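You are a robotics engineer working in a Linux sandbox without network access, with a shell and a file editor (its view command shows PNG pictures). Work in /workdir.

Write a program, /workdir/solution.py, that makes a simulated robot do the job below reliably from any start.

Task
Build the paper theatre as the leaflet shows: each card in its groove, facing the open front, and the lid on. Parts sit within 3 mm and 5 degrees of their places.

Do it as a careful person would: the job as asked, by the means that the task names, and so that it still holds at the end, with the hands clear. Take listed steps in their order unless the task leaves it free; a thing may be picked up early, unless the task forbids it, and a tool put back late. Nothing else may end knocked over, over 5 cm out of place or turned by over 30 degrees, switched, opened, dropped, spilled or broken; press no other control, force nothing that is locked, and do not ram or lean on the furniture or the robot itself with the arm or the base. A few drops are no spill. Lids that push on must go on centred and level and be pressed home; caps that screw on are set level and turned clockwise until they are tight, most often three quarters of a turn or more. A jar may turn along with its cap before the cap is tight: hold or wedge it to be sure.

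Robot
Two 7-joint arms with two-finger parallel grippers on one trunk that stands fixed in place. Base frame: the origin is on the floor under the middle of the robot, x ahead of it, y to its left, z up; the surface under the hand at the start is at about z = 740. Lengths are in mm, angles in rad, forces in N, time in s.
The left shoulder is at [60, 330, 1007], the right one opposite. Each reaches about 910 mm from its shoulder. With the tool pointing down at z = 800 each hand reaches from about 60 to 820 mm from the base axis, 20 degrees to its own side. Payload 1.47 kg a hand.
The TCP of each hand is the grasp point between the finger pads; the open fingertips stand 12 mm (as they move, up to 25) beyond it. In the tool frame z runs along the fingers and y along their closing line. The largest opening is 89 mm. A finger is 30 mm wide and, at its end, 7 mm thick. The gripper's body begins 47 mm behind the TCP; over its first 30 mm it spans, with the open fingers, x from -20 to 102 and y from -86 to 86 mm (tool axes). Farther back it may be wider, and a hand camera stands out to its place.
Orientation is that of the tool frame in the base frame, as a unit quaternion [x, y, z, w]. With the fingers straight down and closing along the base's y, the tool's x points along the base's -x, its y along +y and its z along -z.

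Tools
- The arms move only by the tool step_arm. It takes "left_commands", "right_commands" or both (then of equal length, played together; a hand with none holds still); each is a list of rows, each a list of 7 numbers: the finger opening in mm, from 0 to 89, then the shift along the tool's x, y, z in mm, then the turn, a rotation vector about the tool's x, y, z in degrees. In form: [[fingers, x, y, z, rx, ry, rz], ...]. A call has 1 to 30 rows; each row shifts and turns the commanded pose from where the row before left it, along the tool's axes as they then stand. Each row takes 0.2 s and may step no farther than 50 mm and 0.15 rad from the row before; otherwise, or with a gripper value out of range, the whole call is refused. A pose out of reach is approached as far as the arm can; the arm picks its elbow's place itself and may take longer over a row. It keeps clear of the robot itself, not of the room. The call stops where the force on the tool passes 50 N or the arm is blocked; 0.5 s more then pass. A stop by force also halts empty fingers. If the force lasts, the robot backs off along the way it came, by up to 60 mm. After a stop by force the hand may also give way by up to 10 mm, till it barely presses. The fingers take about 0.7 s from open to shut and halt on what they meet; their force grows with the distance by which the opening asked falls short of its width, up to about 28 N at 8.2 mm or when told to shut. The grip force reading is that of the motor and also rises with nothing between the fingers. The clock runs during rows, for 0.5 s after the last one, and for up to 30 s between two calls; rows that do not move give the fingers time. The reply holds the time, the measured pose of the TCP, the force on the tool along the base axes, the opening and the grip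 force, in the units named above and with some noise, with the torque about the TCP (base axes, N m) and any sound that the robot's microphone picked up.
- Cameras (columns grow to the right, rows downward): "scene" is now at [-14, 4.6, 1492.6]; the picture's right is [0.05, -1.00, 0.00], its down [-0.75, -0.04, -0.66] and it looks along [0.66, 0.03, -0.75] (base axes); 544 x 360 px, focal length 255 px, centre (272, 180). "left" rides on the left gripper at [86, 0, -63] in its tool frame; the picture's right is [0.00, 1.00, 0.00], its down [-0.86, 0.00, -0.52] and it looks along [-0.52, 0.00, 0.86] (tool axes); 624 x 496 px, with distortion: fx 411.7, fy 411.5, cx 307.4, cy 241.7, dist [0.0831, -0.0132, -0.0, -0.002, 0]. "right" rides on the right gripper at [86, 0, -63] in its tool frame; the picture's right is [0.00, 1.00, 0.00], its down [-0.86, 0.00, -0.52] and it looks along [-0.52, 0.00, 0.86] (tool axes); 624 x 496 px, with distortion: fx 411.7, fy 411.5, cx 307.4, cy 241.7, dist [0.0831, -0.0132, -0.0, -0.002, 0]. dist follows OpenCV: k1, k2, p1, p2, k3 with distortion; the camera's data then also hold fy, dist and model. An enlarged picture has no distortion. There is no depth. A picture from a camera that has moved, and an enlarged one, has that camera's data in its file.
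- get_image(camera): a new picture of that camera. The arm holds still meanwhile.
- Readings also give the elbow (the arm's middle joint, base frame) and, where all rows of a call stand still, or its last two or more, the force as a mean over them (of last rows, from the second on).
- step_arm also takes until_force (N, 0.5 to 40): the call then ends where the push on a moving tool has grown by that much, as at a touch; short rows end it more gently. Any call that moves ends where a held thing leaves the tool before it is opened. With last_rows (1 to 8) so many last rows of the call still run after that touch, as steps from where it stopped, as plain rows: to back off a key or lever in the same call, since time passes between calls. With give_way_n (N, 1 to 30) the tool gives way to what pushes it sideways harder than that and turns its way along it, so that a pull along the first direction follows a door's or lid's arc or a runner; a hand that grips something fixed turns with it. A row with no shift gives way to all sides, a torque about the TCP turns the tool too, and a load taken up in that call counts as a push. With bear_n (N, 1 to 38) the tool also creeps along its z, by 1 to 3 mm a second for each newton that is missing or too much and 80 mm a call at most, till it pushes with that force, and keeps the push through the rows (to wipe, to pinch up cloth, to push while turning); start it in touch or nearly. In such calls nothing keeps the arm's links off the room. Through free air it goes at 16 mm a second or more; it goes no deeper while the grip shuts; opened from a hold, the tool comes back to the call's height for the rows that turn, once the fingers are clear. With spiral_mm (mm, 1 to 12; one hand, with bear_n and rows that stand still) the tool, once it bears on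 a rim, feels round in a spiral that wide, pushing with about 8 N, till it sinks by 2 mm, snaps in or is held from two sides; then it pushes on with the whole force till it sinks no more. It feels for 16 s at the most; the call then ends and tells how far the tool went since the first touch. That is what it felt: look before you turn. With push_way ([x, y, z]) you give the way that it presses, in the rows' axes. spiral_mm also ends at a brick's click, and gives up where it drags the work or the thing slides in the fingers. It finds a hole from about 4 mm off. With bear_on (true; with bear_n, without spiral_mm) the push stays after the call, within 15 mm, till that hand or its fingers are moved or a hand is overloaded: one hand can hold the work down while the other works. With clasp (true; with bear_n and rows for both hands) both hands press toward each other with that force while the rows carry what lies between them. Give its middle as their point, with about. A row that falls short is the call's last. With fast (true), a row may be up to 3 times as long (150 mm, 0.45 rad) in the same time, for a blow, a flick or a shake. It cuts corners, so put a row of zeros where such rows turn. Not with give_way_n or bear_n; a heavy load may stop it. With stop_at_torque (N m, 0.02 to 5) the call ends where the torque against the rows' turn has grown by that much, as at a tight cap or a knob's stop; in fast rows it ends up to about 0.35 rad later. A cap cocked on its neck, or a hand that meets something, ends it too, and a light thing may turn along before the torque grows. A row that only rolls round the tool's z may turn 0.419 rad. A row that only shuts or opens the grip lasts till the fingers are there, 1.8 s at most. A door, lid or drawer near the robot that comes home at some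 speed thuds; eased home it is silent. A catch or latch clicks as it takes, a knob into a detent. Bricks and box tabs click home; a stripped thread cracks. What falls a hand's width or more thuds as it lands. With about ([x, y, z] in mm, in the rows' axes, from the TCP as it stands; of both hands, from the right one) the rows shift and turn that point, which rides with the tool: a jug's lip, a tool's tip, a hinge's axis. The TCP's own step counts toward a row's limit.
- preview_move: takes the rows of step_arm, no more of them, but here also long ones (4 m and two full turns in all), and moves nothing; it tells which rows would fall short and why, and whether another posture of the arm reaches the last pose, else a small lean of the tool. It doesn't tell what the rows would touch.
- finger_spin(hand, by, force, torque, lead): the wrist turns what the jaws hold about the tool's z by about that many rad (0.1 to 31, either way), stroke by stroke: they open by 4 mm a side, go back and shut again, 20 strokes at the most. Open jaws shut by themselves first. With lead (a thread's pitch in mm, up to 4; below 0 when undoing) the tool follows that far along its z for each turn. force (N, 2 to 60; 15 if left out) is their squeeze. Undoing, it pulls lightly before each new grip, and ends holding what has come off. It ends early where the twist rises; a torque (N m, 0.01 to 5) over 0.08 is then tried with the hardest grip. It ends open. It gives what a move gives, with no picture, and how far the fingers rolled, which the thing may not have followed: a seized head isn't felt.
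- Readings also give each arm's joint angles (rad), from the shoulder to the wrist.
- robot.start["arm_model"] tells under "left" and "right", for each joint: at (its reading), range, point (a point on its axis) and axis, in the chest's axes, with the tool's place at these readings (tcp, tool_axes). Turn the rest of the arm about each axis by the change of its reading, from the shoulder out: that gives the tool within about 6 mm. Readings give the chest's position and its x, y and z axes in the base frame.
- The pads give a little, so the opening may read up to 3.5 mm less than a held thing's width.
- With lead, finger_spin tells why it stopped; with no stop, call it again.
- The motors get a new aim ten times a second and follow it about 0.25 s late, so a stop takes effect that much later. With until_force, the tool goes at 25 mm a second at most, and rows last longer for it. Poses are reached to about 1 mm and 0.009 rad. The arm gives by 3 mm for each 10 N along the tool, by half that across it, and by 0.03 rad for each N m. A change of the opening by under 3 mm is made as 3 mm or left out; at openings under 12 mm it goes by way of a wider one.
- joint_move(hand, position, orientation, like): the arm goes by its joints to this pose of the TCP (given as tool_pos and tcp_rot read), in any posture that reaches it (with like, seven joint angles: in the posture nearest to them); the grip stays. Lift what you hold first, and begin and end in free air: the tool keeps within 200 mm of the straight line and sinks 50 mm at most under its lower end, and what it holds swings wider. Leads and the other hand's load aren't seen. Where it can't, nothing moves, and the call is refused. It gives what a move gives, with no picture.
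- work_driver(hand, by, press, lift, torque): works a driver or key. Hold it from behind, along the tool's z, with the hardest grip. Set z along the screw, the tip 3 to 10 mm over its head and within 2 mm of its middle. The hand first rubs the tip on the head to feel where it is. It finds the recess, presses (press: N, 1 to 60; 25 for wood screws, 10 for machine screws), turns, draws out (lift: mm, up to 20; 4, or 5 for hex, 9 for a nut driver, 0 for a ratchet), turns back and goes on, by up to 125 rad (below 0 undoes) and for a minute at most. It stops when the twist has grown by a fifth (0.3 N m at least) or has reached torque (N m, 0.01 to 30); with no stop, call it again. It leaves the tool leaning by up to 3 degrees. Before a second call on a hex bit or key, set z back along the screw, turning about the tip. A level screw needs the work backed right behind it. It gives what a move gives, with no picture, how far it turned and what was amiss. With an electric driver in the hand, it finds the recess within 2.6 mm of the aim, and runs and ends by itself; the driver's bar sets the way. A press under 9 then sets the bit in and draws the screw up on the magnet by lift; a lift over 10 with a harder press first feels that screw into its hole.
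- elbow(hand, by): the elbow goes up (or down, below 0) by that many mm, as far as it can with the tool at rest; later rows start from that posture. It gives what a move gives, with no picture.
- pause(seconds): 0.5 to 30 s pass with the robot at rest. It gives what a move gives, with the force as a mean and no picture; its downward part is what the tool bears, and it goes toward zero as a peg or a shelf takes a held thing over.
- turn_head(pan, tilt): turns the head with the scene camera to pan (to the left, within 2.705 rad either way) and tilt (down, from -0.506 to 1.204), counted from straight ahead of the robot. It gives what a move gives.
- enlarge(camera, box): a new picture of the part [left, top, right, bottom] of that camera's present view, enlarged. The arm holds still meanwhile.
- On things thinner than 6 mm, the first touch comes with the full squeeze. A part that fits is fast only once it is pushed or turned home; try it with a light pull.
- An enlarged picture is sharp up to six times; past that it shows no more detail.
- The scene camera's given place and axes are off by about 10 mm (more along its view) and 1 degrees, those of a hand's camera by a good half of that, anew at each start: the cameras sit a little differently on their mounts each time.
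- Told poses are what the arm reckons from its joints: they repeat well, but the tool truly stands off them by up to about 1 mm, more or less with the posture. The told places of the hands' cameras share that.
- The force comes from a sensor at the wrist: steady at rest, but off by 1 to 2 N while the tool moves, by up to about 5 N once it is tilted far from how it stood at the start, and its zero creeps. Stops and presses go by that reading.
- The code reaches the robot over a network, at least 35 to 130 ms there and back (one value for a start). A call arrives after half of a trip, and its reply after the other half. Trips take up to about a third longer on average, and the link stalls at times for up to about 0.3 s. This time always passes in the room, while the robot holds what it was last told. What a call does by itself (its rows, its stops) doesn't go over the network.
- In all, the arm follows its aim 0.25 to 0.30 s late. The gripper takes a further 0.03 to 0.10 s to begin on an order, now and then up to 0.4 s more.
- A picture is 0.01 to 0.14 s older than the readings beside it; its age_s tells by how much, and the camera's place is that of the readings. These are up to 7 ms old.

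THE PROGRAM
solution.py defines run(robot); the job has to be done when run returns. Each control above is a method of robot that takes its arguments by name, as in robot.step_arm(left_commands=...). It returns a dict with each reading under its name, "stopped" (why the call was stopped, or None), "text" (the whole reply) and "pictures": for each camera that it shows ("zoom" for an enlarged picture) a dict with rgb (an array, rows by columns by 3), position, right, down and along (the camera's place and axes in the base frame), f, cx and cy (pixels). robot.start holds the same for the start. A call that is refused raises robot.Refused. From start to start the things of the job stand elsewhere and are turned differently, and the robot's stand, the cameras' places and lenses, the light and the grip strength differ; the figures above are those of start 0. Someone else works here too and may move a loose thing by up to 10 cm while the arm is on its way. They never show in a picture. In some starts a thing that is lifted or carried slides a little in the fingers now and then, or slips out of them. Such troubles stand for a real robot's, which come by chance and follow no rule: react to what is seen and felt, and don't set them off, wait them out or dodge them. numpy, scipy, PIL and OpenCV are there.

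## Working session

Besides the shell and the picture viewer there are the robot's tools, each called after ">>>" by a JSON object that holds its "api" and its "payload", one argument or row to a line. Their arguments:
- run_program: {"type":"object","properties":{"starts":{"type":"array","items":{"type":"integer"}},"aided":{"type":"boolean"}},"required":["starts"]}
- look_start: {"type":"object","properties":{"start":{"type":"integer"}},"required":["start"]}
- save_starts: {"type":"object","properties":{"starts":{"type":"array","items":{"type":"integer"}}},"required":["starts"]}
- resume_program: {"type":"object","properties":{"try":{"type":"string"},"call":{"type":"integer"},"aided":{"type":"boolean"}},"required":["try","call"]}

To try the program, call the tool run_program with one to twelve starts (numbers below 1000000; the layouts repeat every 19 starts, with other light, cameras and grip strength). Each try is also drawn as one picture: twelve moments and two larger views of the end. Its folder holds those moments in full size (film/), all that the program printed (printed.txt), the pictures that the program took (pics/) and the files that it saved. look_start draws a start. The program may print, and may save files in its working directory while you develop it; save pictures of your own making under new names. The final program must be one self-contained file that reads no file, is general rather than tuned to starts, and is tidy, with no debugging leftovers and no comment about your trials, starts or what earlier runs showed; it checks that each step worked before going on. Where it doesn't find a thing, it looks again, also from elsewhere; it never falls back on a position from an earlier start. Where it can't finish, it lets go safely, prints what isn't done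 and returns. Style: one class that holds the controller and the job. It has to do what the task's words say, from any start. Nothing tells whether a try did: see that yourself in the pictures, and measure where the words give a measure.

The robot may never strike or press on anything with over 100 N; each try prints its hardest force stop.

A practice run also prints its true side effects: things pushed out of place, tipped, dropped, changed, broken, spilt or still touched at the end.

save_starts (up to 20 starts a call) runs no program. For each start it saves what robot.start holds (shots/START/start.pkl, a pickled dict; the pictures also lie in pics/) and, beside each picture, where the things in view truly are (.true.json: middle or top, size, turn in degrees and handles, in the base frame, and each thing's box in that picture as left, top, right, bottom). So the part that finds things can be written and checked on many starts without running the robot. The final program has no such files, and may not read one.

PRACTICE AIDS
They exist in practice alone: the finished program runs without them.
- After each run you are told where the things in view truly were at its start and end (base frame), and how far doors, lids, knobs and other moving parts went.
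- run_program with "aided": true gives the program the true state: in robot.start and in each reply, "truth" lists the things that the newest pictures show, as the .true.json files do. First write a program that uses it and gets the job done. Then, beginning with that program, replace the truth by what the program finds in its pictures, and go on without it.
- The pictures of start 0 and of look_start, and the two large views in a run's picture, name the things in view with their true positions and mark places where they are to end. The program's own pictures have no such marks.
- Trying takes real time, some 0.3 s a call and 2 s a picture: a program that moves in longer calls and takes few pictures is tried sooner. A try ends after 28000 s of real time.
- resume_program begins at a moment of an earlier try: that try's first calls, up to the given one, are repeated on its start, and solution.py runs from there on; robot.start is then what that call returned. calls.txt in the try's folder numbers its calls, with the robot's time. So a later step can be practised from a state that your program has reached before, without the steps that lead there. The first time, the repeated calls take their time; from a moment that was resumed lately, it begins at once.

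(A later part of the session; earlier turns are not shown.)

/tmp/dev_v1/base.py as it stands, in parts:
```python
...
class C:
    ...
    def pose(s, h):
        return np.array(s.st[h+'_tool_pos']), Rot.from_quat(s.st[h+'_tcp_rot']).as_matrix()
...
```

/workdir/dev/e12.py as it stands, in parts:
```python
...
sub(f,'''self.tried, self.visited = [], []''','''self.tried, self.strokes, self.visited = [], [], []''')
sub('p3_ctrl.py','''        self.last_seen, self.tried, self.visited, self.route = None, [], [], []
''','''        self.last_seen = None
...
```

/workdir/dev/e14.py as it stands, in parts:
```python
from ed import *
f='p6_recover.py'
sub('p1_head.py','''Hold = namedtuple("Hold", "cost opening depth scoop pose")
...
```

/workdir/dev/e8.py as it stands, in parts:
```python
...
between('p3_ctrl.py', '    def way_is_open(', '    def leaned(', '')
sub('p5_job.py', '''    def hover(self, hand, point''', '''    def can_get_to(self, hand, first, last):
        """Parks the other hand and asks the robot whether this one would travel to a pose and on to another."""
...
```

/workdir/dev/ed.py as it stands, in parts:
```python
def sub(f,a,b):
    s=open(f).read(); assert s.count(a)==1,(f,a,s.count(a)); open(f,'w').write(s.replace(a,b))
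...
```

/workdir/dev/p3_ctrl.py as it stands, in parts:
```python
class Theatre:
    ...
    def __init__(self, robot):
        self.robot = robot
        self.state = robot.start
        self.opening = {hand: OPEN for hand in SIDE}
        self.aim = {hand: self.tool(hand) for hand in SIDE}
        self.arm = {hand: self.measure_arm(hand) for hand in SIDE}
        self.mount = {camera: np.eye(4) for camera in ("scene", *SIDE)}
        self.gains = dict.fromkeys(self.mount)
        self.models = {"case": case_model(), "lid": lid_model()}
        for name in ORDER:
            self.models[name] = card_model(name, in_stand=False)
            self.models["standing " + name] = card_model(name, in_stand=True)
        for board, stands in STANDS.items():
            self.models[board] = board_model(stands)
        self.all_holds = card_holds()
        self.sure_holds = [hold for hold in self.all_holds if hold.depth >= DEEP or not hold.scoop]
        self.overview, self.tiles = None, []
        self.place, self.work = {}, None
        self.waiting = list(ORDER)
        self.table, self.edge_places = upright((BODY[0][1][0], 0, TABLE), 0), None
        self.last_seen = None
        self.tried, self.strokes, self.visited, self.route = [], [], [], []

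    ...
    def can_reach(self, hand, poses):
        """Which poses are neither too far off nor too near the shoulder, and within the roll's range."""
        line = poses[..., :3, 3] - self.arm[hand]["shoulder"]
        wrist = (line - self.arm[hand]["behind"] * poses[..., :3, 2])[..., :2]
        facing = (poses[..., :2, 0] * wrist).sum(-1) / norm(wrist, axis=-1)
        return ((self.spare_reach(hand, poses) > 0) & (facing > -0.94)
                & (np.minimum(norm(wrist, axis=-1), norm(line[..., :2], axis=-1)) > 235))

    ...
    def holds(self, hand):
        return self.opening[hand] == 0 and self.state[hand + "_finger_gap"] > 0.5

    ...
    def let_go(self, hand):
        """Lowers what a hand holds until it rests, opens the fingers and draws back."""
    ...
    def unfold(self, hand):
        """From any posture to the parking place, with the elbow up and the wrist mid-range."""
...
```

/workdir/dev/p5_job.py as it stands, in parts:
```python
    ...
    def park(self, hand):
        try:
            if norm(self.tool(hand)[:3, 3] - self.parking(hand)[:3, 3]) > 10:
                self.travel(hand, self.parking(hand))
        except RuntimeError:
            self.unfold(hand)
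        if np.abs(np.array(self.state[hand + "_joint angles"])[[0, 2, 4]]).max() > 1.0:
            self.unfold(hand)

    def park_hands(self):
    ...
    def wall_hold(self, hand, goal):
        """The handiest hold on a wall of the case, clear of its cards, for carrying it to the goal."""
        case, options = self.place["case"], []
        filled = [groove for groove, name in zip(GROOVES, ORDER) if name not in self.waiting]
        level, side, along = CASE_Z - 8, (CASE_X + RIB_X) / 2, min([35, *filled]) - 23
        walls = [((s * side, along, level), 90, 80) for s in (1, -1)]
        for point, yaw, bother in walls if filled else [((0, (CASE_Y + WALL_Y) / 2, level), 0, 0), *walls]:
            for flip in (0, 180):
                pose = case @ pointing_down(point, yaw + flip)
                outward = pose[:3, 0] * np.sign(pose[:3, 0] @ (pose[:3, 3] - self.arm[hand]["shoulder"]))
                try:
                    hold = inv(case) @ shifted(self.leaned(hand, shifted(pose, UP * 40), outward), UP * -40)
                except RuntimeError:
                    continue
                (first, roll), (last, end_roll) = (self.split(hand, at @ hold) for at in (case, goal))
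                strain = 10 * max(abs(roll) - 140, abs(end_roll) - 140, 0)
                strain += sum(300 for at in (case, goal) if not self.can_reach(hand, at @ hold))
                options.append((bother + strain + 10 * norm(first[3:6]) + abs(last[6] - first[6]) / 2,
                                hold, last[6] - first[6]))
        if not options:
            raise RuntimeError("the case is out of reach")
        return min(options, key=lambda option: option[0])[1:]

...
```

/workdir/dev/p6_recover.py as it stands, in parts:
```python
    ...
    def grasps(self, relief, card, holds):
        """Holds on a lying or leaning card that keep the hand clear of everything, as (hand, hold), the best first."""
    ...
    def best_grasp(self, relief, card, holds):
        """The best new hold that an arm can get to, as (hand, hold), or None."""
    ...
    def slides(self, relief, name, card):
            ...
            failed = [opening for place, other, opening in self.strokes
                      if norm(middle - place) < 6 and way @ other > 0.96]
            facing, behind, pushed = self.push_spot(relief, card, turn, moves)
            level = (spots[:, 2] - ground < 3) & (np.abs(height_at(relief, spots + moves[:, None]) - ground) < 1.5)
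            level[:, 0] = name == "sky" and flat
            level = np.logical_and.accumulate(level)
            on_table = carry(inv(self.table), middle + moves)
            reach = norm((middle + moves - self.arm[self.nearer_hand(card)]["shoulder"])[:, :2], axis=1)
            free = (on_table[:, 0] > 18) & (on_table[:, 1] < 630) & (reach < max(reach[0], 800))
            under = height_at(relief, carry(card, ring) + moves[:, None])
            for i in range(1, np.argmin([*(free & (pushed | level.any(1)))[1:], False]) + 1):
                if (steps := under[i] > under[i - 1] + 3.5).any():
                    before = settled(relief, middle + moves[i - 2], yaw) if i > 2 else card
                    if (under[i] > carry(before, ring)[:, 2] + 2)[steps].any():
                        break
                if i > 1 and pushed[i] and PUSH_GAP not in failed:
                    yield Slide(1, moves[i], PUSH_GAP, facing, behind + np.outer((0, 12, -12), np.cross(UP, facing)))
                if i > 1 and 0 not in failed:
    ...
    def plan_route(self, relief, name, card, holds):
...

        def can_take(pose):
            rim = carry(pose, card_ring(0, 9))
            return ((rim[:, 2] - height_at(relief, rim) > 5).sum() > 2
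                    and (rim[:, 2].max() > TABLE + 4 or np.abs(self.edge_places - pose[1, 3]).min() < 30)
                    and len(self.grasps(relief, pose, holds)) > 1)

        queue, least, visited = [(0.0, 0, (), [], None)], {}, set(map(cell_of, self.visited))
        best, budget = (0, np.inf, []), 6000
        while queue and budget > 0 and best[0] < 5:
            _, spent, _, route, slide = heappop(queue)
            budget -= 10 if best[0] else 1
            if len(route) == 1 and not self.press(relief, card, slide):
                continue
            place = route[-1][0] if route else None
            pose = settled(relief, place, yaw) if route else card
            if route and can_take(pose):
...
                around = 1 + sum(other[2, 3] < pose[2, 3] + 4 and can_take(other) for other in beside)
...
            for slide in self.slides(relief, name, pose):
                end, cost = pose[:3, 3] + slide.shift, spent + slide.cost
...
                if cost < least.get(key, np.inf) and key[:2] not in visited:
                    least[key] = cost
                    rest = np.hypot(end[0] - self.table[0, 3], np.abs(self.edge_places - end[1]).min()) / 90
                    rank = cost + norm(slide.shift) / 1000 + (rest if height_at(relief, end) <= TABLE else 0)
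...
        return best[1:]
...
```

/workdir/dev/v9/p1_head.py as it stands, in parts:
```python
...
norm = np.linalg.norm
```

```bash
cd /workdir/dev; python3 - <<'E'
from ed import *
f='p6_recover.py'
sub(f,'''            free = (on_table[:, 0] > 18) & (on_table[:, 1] < 630) & (reach < max(reach[0], 800))
''','''            free = (on_table[:, 0] > 18) & (on_table[:, 1] < max(on_table[0, 1], 630)) & (reach < max(reach[0], 800))
''')
sub(f,'''                    and len(self.grasps(relief, pose, holds)) > 1)
''','''                    and all(norm((pose - other)[:3, 3]) > 30 for other in barred)
                    and len(self.grasps(relief, pose, holds)) > 1)
''')
sub(f,'best, budget = (0, np.inf, []), 6000','best, budget, barred = (0, np.inf, []), 6000, []')
sub(f,'''                best = max(best, (around, spent, route), key=lambda result: result[0])
''','''                if around > best[0] and self.best_grasp(relief, pose, holds):
                    best = around, spent, route
                elif around > best[0]:
                    barred.append(pose)
''')
sub('p5_job.py','''        except RuntimeError:
            self.unfold(hand)
''','''        except RuntimeError:
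            if self.holds(hand):
                self.let_go(hand)
            self.unfold(hand)
''')
sub('p5_job.py','''                strain += sum(300 for at in (case, goal) if not self.can_reach(hand, at @ hold))
''','''                strain += sum(300 for at in (case, goal) if not self.can_reach(hand, at @ hold))
                bother += 10 * max(90 - norm(pose[:2, 3] - self.last_seen[:2]), 0)
''')
sub('p3_ctrl.py','self.last_seen = None','self.last_seen = np.zeros(3)')
E
sed -n '/def wall_hold/,/def carry_case/p' p5_job.py; sed -n '/def plan_route/,/def next_stroke/p' p6_recover.py
```

```text
    def wall_hold(self, hand, goal):
        """The handiest hold on a wall of the case, clear of its cards, for carrying it to the goal."""
        case, options = self.place["case"], []
        filled = [groove for groove, name in zip(GROOVES, ORDER) if name not in self.waiting]
        level, side, along = CASE_Z - 8, (CASE_X + RIB_X) / 2, min([35, *filled]) - 23
        walls = [((s * side, along, level), 90, 80) for s in (1, -1)]
        for point, yaw, bother in walls if filled else [((0, (CASE_Y + WALL_Y) / 2, level), 0, 0), *walls]:
            for flip in (0, 180):
                pose = case @ pointing_down(point, yaw + flip)
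                outward = pose[:3, 0] * np.sign(pose[:3, 0] @ (pose[:3, 3] - self.arm[hand]["shoulder"]))
                try:
                    hold = inv(case) @ shifted(self.leaned(hand, shifted(pose, UP * 40), outward), UP * -40)
                except RuntimeError:
                    continue
                (first, roll), (last, end_roll) = (self.split(hand, at @ hold) for at in (case, goal))
                strain = 10 * max(abs(roll) - 140, abs(end_roll) - 140, 0)
                strain += sum(300 for at in (case, goal) if not self.can_reach(hand, at @ hold))
                bother += 10 * max(90 - norm(pose[:2, 3] - self.last_seen[:2]), 0)
                options.append((bother + strain + 10 * norm(first[3:6]) + abs(last[6] - first[6]) / 2,
                                hold, last[6] - first[6]))
        if not options:
            raise RuntimeError("the case is out of reach")
        return min(options, key=lambda option: option[0])[1:]

    def carry_case(self, hand, goal):
    def plan_route(self, relief, name, card, holds):
        """The cost and the stages, as (end, cost), of a way to a new place in and around which a card can be taken."""
        yaw, cell = heading(card[:3, 0]), 9.0

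        def cell_of(place):
            return round(place[0] / cell), round(place[1] / cell)

        def can_take(pose):
            rim = carry(pose, card_ring(0, 9))
            return ((rim[:, 2] - height_at(relief, rim) > 5).sum() > 2
                    and (rim[:, 2].max() > TABLE + 4 or np.abs(self.edge_places - pose[1, 3]).min() < 30)
                    and all(norm((pose - other)[:3, 3]) > 30 for other in barred)
                    and len(self.grasps(relief, pose, holds)) > 1)

        queue, least, visited = [(0.0, 0, (), [], None)], {}, set(map(cell_of, self.visited))
        best, budget, barred = (0, np.inf, []), 6000, []
        while queue and budget > 0 and best[0] < 5:
            _, spent, _, route, slide = heappop(queue)
            budget -= 10 if best[0] else 1
            if len(route) == 1 and not self.press(relief, card, slide):
                continue
            place = route[-1][0] if route else None
            pose = settled(relief, place, yaw) if route else card
            if route and can_take(pose):
                beside = [settled(relief, place + cell * way, yaw) for way in (*np.eye(3)[:2], *-np.eye(3)[:2])]
                around = 1 + sum(other[2, 3] < pose[2, 3] + 4 and can_take(other) for other in beside)
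                if around > best[0] and self.best_grasp(relief, pose, holds):
                    best = around, spent, route
                elif around > best[0]:
                    barred.append(pose)
            for slide in self.slides(relief, name, pose):
                end, cost = pose[:3, 3] + slide.shift, spent + slide.cost
                key = *cell_of(end), 0 if route else slide.cost
                if cost < least.get(key, np.inf) and key[:2] not in visited:
                    least[key] = cost
                    rest = np.hypot(end[0] - self.table[0, 3], np.abs(self.edge_places - end[1]).min()) / 90
                    rank = cost + norm(slide.shift) / 1000 + (rest if height_at(relief, end) <= TABLE else 0)
                    heappush(queue, (rank, cost, key, [*route, (end, slide.cost)], slide))
        return best[1:]

    def next_stroke(self, relief, name, card):
```

```bash
cd /workdir/dev; cat mk.sh; wc -l p*.py; cat p6_recover.py
```

```text
#!/bin/bash
cd /workdir/dev; cat p1_head.py p2_models.py p3_ctrl.py p4_vision.py p5_job.py p6_recover.py p7_main.py "$@" > ../solution.py
[ $# = 0 ] && sed -i '/^ *self\.note(/d' ../solution.py
python3 -m py_compile ../solution.py && wc -l ../solution.py
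    80 p1_head.py
   400 p2_models.py
   363 p2_v2.py
   392 p2_v4.py
   185 p3_ctrl.py
   162 p4_vision.py
   434 p5_job.py
   333 p5_old.py
   248 p6_old.py
   486 p6_recover.py
   381 p6_v2.py
   377 p6_v3.py
   388 p6_v4.py
    31 p7_main.py
    10 plot.py
  4270 total

    # ------------------------------------------------- finding a fallen card

    def things(self, fallen):
        """What stands on the table beside a fallen part, each with its pose."""
        things = [(name, pose) for name, pose in self.place.items() if name != fallen]
        for board, stands in STANDS.items():
            things += [(name, self.place[board] @ frame((x, y, BOARD + CARD[2])))
                       for name, (x, y) in stands.items() if name in self.waiting and name != fallen]
        return things

    def note_places(self):
        """Notes where the lid and the two boards with their stands are."""
        self.place["lid"] = next(self.sightings("lid"))
        for board, stands in STANDS.items():
            name, (x, y) = next(iter(stands.items()))
            self.place[board] = levelled(next(self.sightings("standing " + name))) @ frame((-x, -y, 0))

    def check_places(self):
        """Looks from the head whether the loose things are still where they were."""
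        self.park_hands()
        for name, pose in self.place.items():
            view = self.zoom(pose[:3, 3], 640)
            sure, seen = self.locate(view, name, pose, 120, 45, STANDING)
            if sure > 0.6 and (apart(pose, seen) > (6, 3)).any():
                self.place[name] = levelled(seen, pose[2, 3])

    def zones(self):
        """Places to search: where a part was last, and then all over the table."""
        zones = [np.array([x, y, TABLE]) for x in (380, 650) for y in (-300, -30, 240, 510)]
        return [self.last_seen, *sorted(zones, key=lambda zone: norm(zone - self.last_seen))]

    def look_around(self, point, rolls):
        """Pictures of a place from several sides."""
        hand = self.nearer_hand(frame(point))
        line = (point - self.arm[hand]["shoulder"])[:2]
        point = [*(point[:2] + line * (np.clip(norm(line), 330, 760) / norm(line) - 1)), TABLE + 260]
        self.opening[hand] = OPEN
        return [self.hover(hand, point, heading(line) + 180 + roll, back=60) for roll in rolls]

    def distance_field(self, views, name, grid):
        """How far each point lies outside the space that has a card's colour in all views."""
        gaps, cap = [], 20.0
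        for view in views:
            local = carry(inv(self.eye(view)), grid)
            pixels = project(view, local)
            inside = ((pixels > 0) & (pixels < np.array(view["image"].shape[1::-1]) - 1)).all(-1)
            gaps.append(np.where(inside, sample(colour_distance(view, name), pixels) * local[..., 2], np.nan))
        gaps = np.array(gaps)
        near = ((gaps < cap).sum(0) >= 2) & (grid[..., 2] > TABLE - 1)
        for view, gap in zip(views, gaps):
            shown = self.unhidden(view, self.eye(view), grid[near], self.things(name))
            gap[near] = np.where(shown | (gap[near] < 0), gap[near], np.nan)
        field = np.clip(np.nan_to_num(gaps, nan=-cap).max(0), -cap, cap)
        return np.where(near, np.where(np.isfinite(gaps).sum(0) >= 2, field, cap / 2), cap)

    def coloured_share(self, views, name, pose, inset, tolerance):
        """How much of a ring round a card, where it should be in sight, has the card's colour."""
        points, hits = carry(pose, card_ring(inset, 10)), []
        for view in views:
            eye = self.eye(view)
            shown = points[self.unhidden(view, eye, points, self.things(name))]
            if len(shown):
                hits += list(sample(colour_distance(view, name), project(view, carry(inv(eye), shown))) < tolerance)
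        return sum(hits) / max(len(hits), 50)

    def search_views(self, views, name, middle, span, *hints):
        """How surely, and in what pose, a card lies in any way within span of a place."""
        step = span / 45.0
        low = np.array([*(middle[:2] - span), TABLE + 1 - step])
        grid = low + step * np.stack(np.mgrid[:91, :91, :int(230 / step)], -1)
        field = self.distance_field(views, name, grid)
        seeds, guesses = grid[np.abs(field) < step / 2], []
        for pose in fit_outline(field, low, step, seeds) if len(seeds) > 20 else ():
            if len(guesses) < 5 and all(norm(pose[:3, 3] - other[:3, 3]) > 8 for other in guesses):
                guesses.append(pose)
        if norm((self.place["case"][:3, 3] - middle)[:2]) < span:
            guesses += [self.place["case"] @ self.seat(other) for other in self.waiting]
        best = 0.0, None
        for pose in (*guesses, *hints):
            (pose,), (share,), _ = self.fit(views, [(name, pose, FALLEN)], reaches=(10, 7, 5, 3, 2),
                                            screens=self.things(name))
            border, beside = (self.coloured_share(views, name, pose, *ring) for ring in ((4, 0.005), (-7, 0)))
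            best = max(best, (share * (border - beside), pose), key=lambda result: result[0])
        return best

    def find_fallen(self, name):
        """Searches for a card; gives its pose, but for which edge is its top and which face its front."""
        for zone in self.zones():
            views = self.look_around(zone, (-120, 0, 120))
            sure, card = self.search_views(views, name, zone, 220)
            if sure > 0.2 and (sure < 0.75 or norm((card[:3, 3] - zone)[:2]) > 110):
                views += self.look_around(card[:3, 3], (150, 60, -60, -150))
                sure, card = self.search_views(views, name, card[:3, 3], 140, card)
            if sure > 0.5:
                break
        else:
            raise LookupError(f"the {name} card was not found")
        loose = [(thing, pose, STANDING / 2) for thing, pose in self.place.items()]
        cards = [(name, card)] + [thing for thing in self.things(name) if thing[0] in ORDER]
        poses, shares, _ = self.fit(views, loose, reaches=(12, 8, 5, 3, 2), screens=cards)
        self.note("refined", shares, [inv(a[1]) @ b for a, b in zip(loose, poses)])
        self.place.update({thing: levelled(pose, old[2, 3])
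                           for (thing, old, _), pose, share in zip(loose, poses, shares) if share > 0.45})
        self.last_seen = card[:3, 3]
        return card if card[2, 1] > 0 else card @ frame(turn=(0, 0, 180))

    # ---------------------------------------------- picking a fallen card up

    def relief(self, fallen, **moved):
        """Heights of the table, of the things on it, of the robot and of the walls about it."""
        things = dict(self.things(fallen), **moved)
        big, small = (self.place[board][:3, 3] for board in STANDS)
        back = max(big[0], small[0])
        walls = [((back + 190, small[1] + 20, 0), (1200, big[1], 1500)), ((back + 330, -900, 0), (1200, 900, 1500)),
                 ((0, -900, 0), (1200, small[1] - 320, 1500))]
        return relief_of([(pose, self.models[name]["boxes"]) for name, pose in things.items()]
                         + [(np.eye(4), BODY + walls), (self.table, [((-2, -1200, -30), (1200, 1200, 0))])])

    def grasps(self, relief, card, holds):
        """Holds on a lying or leaning card that keep the hand clear of everything, as (hand, hold), the best first."""
        poses = card @ np.array([hold.pose for hold in holds])
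        openings = np.array([hold.opening for hold in holds])
        needed = np.array([-1.0 if hold.scoop else 1.5 for hold in holds])
        steepest = np.array([(0.76 if hold.depth >= DEEP else 0.7) if hold.scoop else 1.0 for hold in holds])
        room = np.full(len(poses), -np.inf)
        for opening in set(openings):
            chosen = (openings == opening) & (-poses[:, 2, 2] > 0.4) & (-poses[:, 2, 2] <= steepest)
            room[chosen] = 4
            for back in (0, 15, 35):
                way = poses[chosen] @ frame((0, 0, -back))
                room[chosen] = np.minimum(room[chosen], headroom(relief, way, *hand_outline(opening)))
                chosen &= room > needed
        found = []
        for hand in SIDE:
            fits = (room > needed) & self.can_reach(hand, poses) & self.can_reach(hand, poses @ frame((0, 0, -35)))
            costs = norm(poses[:, :3, 3] - self.arm[hand]["shoulder"], axis=1) / 30 + 30 * poses[:, 2, 2] - 3 * room
            found += [(costs[i] + holds[i].cost, hand, i) for i in np.flatnonzero(fits)]
        return [(hand, holds[i]) for _, hand, i in sorted(found)]

    def untried(self, pose):
        return all(norm((pose - other)[:3, 3]) > 15 for other in self.tried)

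    def best_grasp(self, relief, card, holds):
        """The best new hold that an arm can get to, as (hand, hold), or None."""
        grasps = [(hand, hold) for hand, hold in self.grasps(relief, card, holds) if self.untried(card @ hold.pose)]
        for hand, hold in grasps[:4] + grasps[4::len(grasps) // 10 + 1]:
            pose = card @ hold.pose
            if self.can_get_to(hand, pose @ frame((0, 0, -30)), pose):
                return hand, hold
        return None

    def draw_near(self, hand, opening, pose):
        self.opening[hand] = opening
        self.tried.append(pose)
        self.park(OTHER[hand])
        self.travel(hand, pose @ frame((0, 0, -30)))

    def stand_up(self, hand, card, hold, inward):
        """Swings a card whose edge lies on a fingertip up about its far edge, and slides the finger down behind it."""
        start, length = self.aim[hand], hold.scoop
        slope, height = np.arcsin(card[:3, 1] @ inward), length - PINCH - 2
        shifts = [length * ((np.cos(slope) - np.cos(swing)) * inward + (np.sin(swing) - np.sin(slope)) * UP)
                  + 9 * (swing - slope) * inward
                  for swing in np.linspace(slope, np.arcsin(height / (length - hold.depth)), 12)]
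        last = shifted(start, shifts[-1][2] * UP + (length * np.cos(slope) - 0.25 * height) * inward)
        tip = carry(last, (0, -np.sign(last[2, 1]) * hold.opening / 2, FINGERTIP))
        steep = turned(last, np.cross(UP, inward) * (70 + np.degrees(np.arcsin(start[2, 2]))), tip)
        self.move(hand, *[shifted(start, shift) for shift in shifts], last, self.leaned(hand, steep, about=tip), step=4)

    def pick_up(self, name, card, hand, hold):
        """Takes a fallen card by a hold and lifts it clear; where that fails, the hand ends empty."""
        self.draw_near(hand, hold.opening, card @ hold.pose)
        (card,), (share,), _ = self.fit([self.look(hand)], [(name, card, FALLEN / 4)],
                                        reaches=(14, 8, 5, 3), screens=self.things(name))
        if share < 0.35:
            return
        grasp = card @ hold.pose
        inward = grasp[:3, 2] * (1, 1, 0) / norm(grasp[:2, 2]) if hold.scoop else np.zeros(3)
        self.move(hand, shifted(grasp @ frame((0, 0, -30)), -3 * inward))
        self.move(hand, shifted(grasp @ frame((0, 0, 2.5 if hold.scoop else 0)), -3 * inward), step=2.5, until=3)
        short = self.tool(hand)[2, 3] - grasp[2, 3]
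        self.note("short", short)
        if short < 0.4 * hold.depth + 1:
            self.move(hand, shifted(grasp, UP * short + 3 * inward), step=2.5)
            if hold.scoop and hold.depth < DEEP:
                self.stand_up(hand, card, hold, inward)
            self.note("raised", hand)
            self.grip(hand, 0.0)
            self.move(hand, shifted(self.aim[hand], 9 * UP + 2 * inward), step=3)
        if self.holds(hand) and self.state[hand + "_finger_gap"] < (hold.opening - 6 if hold.scoop else 4):
            rise = max(hold.scoop - 25, 60)
            self.move(hand, self.leaned(hand, shifted(self.aim[hand], rise * (UP + inward / 4))), step=3)
            self.note("lifted", self.state[hand + "_finger_gap"])
        if self.holds(hand) and self.state[hand + "_finger_gap"] < 2.3:
            high = shifted(self.aim[hand], UP * (TABLE + 280 - self.aim[hand][2, 3]))
            self.move(hand, self.leaned(hand, high), step=15)
        else:
            self.let_go(hand)

    # ------------------------------------ sliding a card to where it is taken

    def table_edge(self, view, side):
        """Points of the table's front edge; it is first picked up where it shows against the robot's dark trunk."""
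        grid = np.stack(np.meshgrid(np.arange(140, 380.0), np.arange(30, 270, 10) * side, TABLE), -1)[:, :, 0]
        light = sample(tone(view, "light"), project(view, carry(inv(self.eye(view)), grid)))
        rise = int(np.median(np.argmax(light[:7] > np.percentile(light, 85) - 0.7, axis=1)))
        if not 10 < rise < 220:
            raise RuntimeError("the table's edge was not found")
        near = np.arange(rise - 7, rise + 8)
        return grid[np.arange(len(grid)), near[np.argmax(light[:, near + 2] - light[:, near - 2], axis=1)]]

    def measure_table(self, name):
        """Finds the table's front edge, and the places along it where a hand gets under a card."""
        self.opening = dict.fromkeys(SIDE, OPEN)
        points = np.vstack([self.table_edge(self.hover(hand, (400, 130 * side, TABLE + 260), 180), side)
                            for hand, side in SIDE.items()])
        slope, middle = siegelslopes(points[:, 0], points[:, 1])
        self.table = upright((middle, 0, TABLE), -np.degrees(np.arctan(slope)))
        relief = self.relief(name)
        tried = [settled(relief, carry(self.table, (18, y, 0)), 90) for y in (-100, -50, 0, 50, 100, 550)]
        places = [card[1, 3] for card in tried if self.best_grasp(relief, card, self.sure_holds)]
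        self.edge_places = np.array([*places, 600])

    def push_spot(self, relief, card, turn, moves):
        """Which way open fingertips face to push a card, their spot behind it, and which of its moves they can make."""
        quarter = round(turn / 90)
        skew = np.radians(turn - 90 * quarter)
        half, wide = CARD[[2, 0] if quarter % 2 else [0, 2]]
        rear = card @ card_edge(quarter - 1) @ frame((np.clip(half * np.tan(skew), 28 - wide, wide - 28), 0, 0))
        feet = carry(rear, list(product((-PUSH_GAP / 2 - 3, PUSH_GAP / 2 + 3), [0], (SLACK + 2, 20, 35))))
        ground = height_at(relief, feet + moves[:, None]).max(1)
        borne = height_at(relief, carry(card, card_ring(-4, 9)) + moves[:, None]).max(1) > ground[0] - 1
        fits = abs(skew) < 0.5 and card[2, 1] > 0.94 and ground[0] < rear[2, 3] - abs(rear[2, 0]) * PUSH_GAP / 2 + 2
        way = upright(0, heading(-rear[:3, 2]))[:3, 0]
        spot = np.array([*rear[:2, 3], ground[0] - 1]) - SLACK * way
        return way, spot, np.logical_and.accumulate(fits & borne & (ground < ground[0] + 1))

    def slides(self, relief, name, card):
        """Yields the new slides that a card can make without climbing.

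        It may be pressed on its border over level ground; the solid sky, lying flat, also on its middle.
        Pressing where it leans on the lid or a stand may wedge it, and so costs most.
        """
        middle, yaw, flat = card[:3, 3], heading(card[:3, 0]), card[2, 1] > 0.9993
        ring = card_ring(0 if headroom(relief, card, card_ring(0, 15)) > -3 else 4, 15)
        spots = carry(card, [(0, 0, 0), *card_ring(4, 5)])
        ground = height_at(relief, spots)
        costs = np.where(flat, 2, np.where(ground < TABLE + BOARD + 1, 5, 12))
        for turn in np.arange(0, 360, 22.5):
            way = upright(0, yaw + turn)[:3, 0]
            moves = np.arange(0, 125, 6.0)[:, None] * way
            failed = [opening for place, other, opening in self.strokes
                      if norm(middle - place) < 6 and way @ other > 0.96]
            facing, behind, pushed = self.push_spot(relief, card, turn, moves)
            level = (spots[:, 2] - ground < 3) & (np.abs(height_at(relief, spots + moves[:, None]) - ground) < 1.5)
            level[:, 0] = name == "sky" and flat
            level = np.logical_and.accumulate(level)
            on_table = carry(inv(self.table), middle + moves)
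            reach = norm((middle + moves - self.arm[self.nearer_hand(card)]["shoulder"])[:, :2], axis=1)
            free = (on_table[:, 0] > 18) & (on_table[:, 1] < max(on_table[0, 1], 630)) & (reach < max(reach[0], 800))
            under = height_at(relief, carry(card, ring) + moves[:, None])
            for i in range(1, np.argmin([*(free & (pushed | level.any(1)))[1:], False]) + 1):
                if (steps := under[i] > under[i - 1] + 3.5).any():
                    before = settled(relief, middle + moves[i - 2], yaw) if i > 2 else card
                    if (under[i] > carry(before, ring)[:, 2] + 2)[steps].any():
                        break
                if i > 1 and pushed[i] and PUSH_GAP not in failed:
                    yield Slide(1, moves[i], PUSH_GAP, facing, behind + np.outer((0, 12, -12), np.cross(UP, facing)))
                if i > 1 and 0 not in failed:
                    for cost in np.unique(costs[level[i]]):
                        yield Slide(cost, moves[i], 0.0, way, spots[level[i] & (costs == cost)])

    def press(self, relief, card, slide):
        """A hand, its opening and the poses between which its fingertips make a slide; or None."""
        _, shift, opening, way, spots = slide
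        local = np.abs(carry(inv(card), spots))[:, [0, 2]] > CARD[[0, 2]] - 5
        order = np.argsort((spots - card[:3, 3]) @ way + 150 * local @ np.abs(way @ card[:3, [0, 2]]))
        tip = list(product((-15, 15), (-opening / 2 - 6.5, opening / 2 + 6.5), [fingertip(opening)]))
        stances, outward = product([0], (0, 180, 90, 270, 45, 135, 225, 315)), None
        if opening:
            stances, outward, shift = product((3, 20), (0, 180)), -way, shift + SLACK * way
        near = self.nearer_hand(card)
        for spot, hand, (pitch, roll) in product(spots[order], (near, OTHER[near]), stances):
            with suppress(RuntimeError):
                pose = turned(pointing_down(spot + UP * FINGERTIP, heading(way) + roll), pitch * np.cross(UP, way))
                pose = max((self.leaned(hand, shifted(pose, end), outward) for end in (0, shift)),
                           key=lambda end: end[2, 2])
                corners = carry(pose, tip)
                lowest = corners[corners[:, 2] < corners[:, 2].min() + 1].mean(0)
                poses = np.array([shifted(pose, at + UP - lowest) for at in np.linspace(spot, spot + shift, 12)])
                if (pose[2, 2] < -0.82 and (opening or self.untried(poses[0]))
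                        and (headroom(relief, poses, *hand_outline(opening)) > -1).all()
                        and self.can_reach(hand, shifted(poses, pose[:3, 2] * -8)).all()
                        and (hand == near or self.can_get_to(hand, poses[0], poses[-1]))):
                    return hand, opening, poses[0], poses[-1]
        return None

    def plan_route(self, relief, name, card, holds):
        """The cost and the stages, as (end, cost), of a way to a new place in and around which a card can be taken."""
        yaw, cell = heading(card[:3, 0]), 9.0

        def cell_of(place):
            return round(place[0] / cell), round(place[1] / cell)

        def can_take(pose):
            rim = carry(pose, card_ring(0, 9))
            return ((rim[:, 2] - height_at(relief, rim) > 5).sum() > 2
                    and (rim[:, 2].max() > TABLE + 4 or np.abs(self.edge_places - pose[1, 3]).min() < 30)
                    and all(norm((pose - other)[:3, 3]) > 30 for other in barred)
                    and len(self.grasps(relief, pose, holds)) > 1)

        queue, least, visited = [(0.0, 0, (), [], None)], {}, set(map(cell_of, self.visited))
        best, budget, barred = (0, np.inf, []), 6000, []
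        while queue and budget > 0 and best[0] < 5:
            _, spent, _, route, slide = heappop(queue)
            budget -= 10 if best[0] else 1
            if len(route) == 1 and not self.press(relief, card, slide):
                continue
            place = route[-1][0] if route else None
            pose = settled(relief, place, yaw) if route else card
            if route and can_take(pose):
                beside = [settled(relief, place + cell * way, yaw) for way in (*np.eye(3)[:2], *-np.eye(3)[:2])]
                around = 1 + sum(other[2, 3] < pose[2, 3] + 4 and can_take(other) for other in beside)
                if around > best[0] and self.best_grasp(relief, pose, holds):
                    best = around, spent, route
                elif around > best[0]:
                    barred.append(pose)
            for slide in self.slides(relief, name, pose):
                end, cost = pose[:3, 3] + slide.shift, spent + slide.cost
                key = *cell_of(end), 0 if route else slide.cost
                if cost < least.get(key, np.inf) and key[:2] not in visited:
                    least[key] = cost
                    rest = np.hypot(end[0] - self.table[0, 3], np.abs(self.edge_places - end[1]).min()) / 90
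                    rank = cost + norm(slide.shift) / 1000 + (rest if height_at(relief, end) <= TABLE else 0)
                    heappush(queue, (rank, cost, key, [*route, (end, slide.cost)], slide))
        return best[1:]

    def next_stroke(self, relief, name, card):
        """The stroke that brings a card farthest along its route, which loses the stages passed; or None."""
        slides = list(self.slides(relief, name, card))
        for stage, (end, cost) in reversed(list(enumerate(self.route))):
            way = (end - card[:3, 3])[:2]
            on_route = [slide for slide in slides if slide.cost <= max(cost, 2)
                        and norm(slide.shift[:2] - way) < min(0.4 * norm(way), 20)]
            for slide in sorted(on_route, key=lambda slide: norm(slide.shift[:2] - way) + 6 * slide.cost):
                if stroke := self.press(relief, card, slide):
                    del self.route[:stage]
                    return stroke
        return None

    def drag(self, card, hand, opening, first, last):
        """Sets the fingertips down on or behind a card and slides it slowly over the ground."""
        shift = (last - first)[:3, 3]
        self.strokes.append((card[:3, 3], shift / norm(shift), opening))
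        self.draw_near(hand, opening, first)
        touched = not self.move(hand, shifted(first, UP * 6), shifted(first, UP * -5), step=1.5, until=3)
        off = self.tool(hand)[2, 3] - first[2, 3]
        self.note("touched", touched, off, opening)
        if touched and abs(off) < 4:
            self.move(hand, shifted(first, UP * (off - 2.2)))
            self.move(hand, shifted(last, UP * (off - 2.2)), step=4, until=20)
            self.note("dragged", self.state[hand + "_wrist_force"])
            self.last_seen = card[:3, 3] + shift
        clear = shifted(self.aim[hand], UP * 8)
        self.move(hand, clear, clear @ frame((0, 0, -20)), step=5)
        self.opening[hand] = OPEN

    def places_aside(self, name, card):
        """Yields a bare place for the case on either side, away from a fallen card."""
        relief, outline = self.relief(name), rectangle(CASE_X + 6, CASE_Y + 6, 8)
        for y in (-200, 240):
            spots = [upright((x, y, TABLE), -90) for x in (360, 340, 320)]
            yield from [spot for spot in spots
                        if norm((spot - card)[:3, 3]) > 180 and headroom(relief, spot, outline) > -1][:1]

    def make_room(self, name, card, holds, cost):
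        """Carries the case aside if a card can then be taken, or brought to a hold at a clearly lower cost."""
        for spot in self.places_aside(name, card):
            relief = self.relief(name, case=spot)
            if len(self.grasps(relief, card, holds)) > 1 or self.plan_route(relief, name, card, holds)[0] < cost - 1:
                self.move_case(spot)
                self.last_seen, self.route = card[:3, 3], []
                return True
        return False

    def work_on(self, name, card, holds):
        """Tries one of the holds on a fallen card, or slides it toward a place for one; False if neither can be."""
        grasp = self.best_grasp(self.relief(name), card, holds)
        self.note("grasp", grasp)
        if grasp:
            self.pick_up(name, card, *grasp)
            return True
        if self.edge_places is None:
            self.measure_table(name)
        relief = self.relief(name)
        stroke = self.next_stroke(relief, name, card)
        if not stroke:
            cost, self.route = self.plan_route(relief, name, card, holds)
            if cost > 4 and not self.case_is_aside() and self.make_room(name, card, holds, cost):
                return True
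            stroke = self.next_stroke(relief, name, card)
        if stroke:
            self.drag(card, *stroke)
        return bool(stroke)

    def recover_card(self, name):
        """Takes up a card that has fallen or stuck; gives the hand that has it."""
        self.tried, self.strokes, self.visited, self.route = [], [], [], []
        for _ in range(60):
            self.check_places()
            card = self.find_fallen(name)
            self.visited.append(card[:3, 3])
            if not any(self.work_on(name, card, holds) for holds in (self.sure_holds, self.all_holds)):
                if not self.tried:
                    break
                self.tried, self.strokes, self.visited = [], [], []
            for hand in filter(self.holds, SIDE):
                return hand
        raise LookupError(f"the {name} card could not be taken up")

    # ------------------------------------------ turning a card the right way

    def meeting_pose(self, hand, flip=180, lean=45.0):
        """Where a hand holds a card in the air for the head to see and the other hand to take."""
        middle = frame((430, 0, TABLE + 240), (-lean * SIDE[hand], 0, 0))
        return middle @ pointing_down(UP * 55, 90 * SIDE[hand] + flip)

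    def show(self, hand, name, held, pose):
        """Holds a card before the head; gives the picture and the card's pose in the hand."""
        self.travel(hand, pose)
        if not self.holds(hand):
            raise RuntimeError(f"the {name} card slipped out of the fingers")
        card = self.tool(hand) @ held
        view = self.zoom(card[:3, 3], 330)
        sure, card = self.locate(view, name, card, 60, 90, PINCHED, axes=card[:3, [2, 0, 1]])
        if sure < 0.5:
            raise RuntimeError(f"the {name} card was not made out in the hand")
        return view, inv(self.tool(hand)) @ card

    def read_faces(self, hand, name):
        """Looks at both faces of a held card; gives its pose in the hand with top and front right."""
        colour, having, lacking = MARKS[name]
        held, readings = inv(edge_hold(0, 0)), []
        for flip in (0, 180):
            view, held = self.show(hand, name, held, self.meeting_pose(hand, flip))
            for turn in ((0, 0, 0), (180, 0, 0), (0, 180, 0), (0, 0, 180)):
                local = inv(self.eye(view)) @ self.tool(hand) @ held @ frame(turn=turn)
                if local[:3, 1] @ local[:3, 3] > 0:
                    shades = [sample(tone(view, colour), project(view, carry(local, np.insert(marks, 1, 0, 1)))).mean()
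                              for marks in (having, lacking)]
                    readings.append((shades[0] - shades[1], turn))
        self.note("faces", name, readings)
        return held @ frame(turn=max(readings)[1])

    def hand_over(self, hand, name, held):
        """The other hand takes a held card by its top edge if that is free, else by a side; gives its pose there."""
        taker = OTHER[hand]
        angles = [np.degrees(np.arccos((held @ edge_hold(edge, 0))[2, 2].clip(-1, 1))) for edge in range(4)]
        edge = 0 if 70 < angles[0] < 140 else max((1, 3), key=angles.__getitem__)
        meeting = self.meeting_pose(taker, lean=max(angles[edge] / 2, 45))
        hold = min((edge_hold(edge, flip) for flip in (0, 180)), key=lambda hold: (meeting @ inv(held @ hold))[2, 2])
        self.note("hand over", edge, angles)
        _, held = self.show(hand, name, held, meeting @ inv(held @ hold))
        grasp = self.tool(hand) @ held @ hold
        self.opening[taker] = 30.0
        self.move(taker, grasp @ frame((0, 0, -120)))
        if not (self.move(taker, grasp, step=5, until=4) and self.grip(taker, 0.0) > 0.5):
            self.let_go(taker)
            raise RuntimeError(f"the {name} card was not handed over")
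        self.note("both", self.state["left_wrist_force"], self.state["right_wrist_force"])
        self.grip(hand, 30.0)
        self.move(hand, self.aim[hand] @ frame((0, 0, -90)))
        self.park(hand)
        return inv(hold)

    def regain_card(self, name):
        """Gets a card, held askew or fallen, well by its top edge; gives the hand and the card's pose in it."""
        hand = next(filter(self.holds, SIDE), None) or self.recover_card(name)
        held = self.read_faces(hand, name)
        for _ in range(4):
            tip, axis = carry(inv(held), (0, 0, FINGERTIP)), inv(held)[:3, 2]
            if abs(tip[0]) < 25 and 10 < CARD[2] - tip[2] < 30 and -axis[2] > 0.93:
                return hand, held
            hand, held = OTHER[hand], self.hand_over(hand, name, held)
        raise RuntimeError(f"the {name} card could not be turned upright")
```

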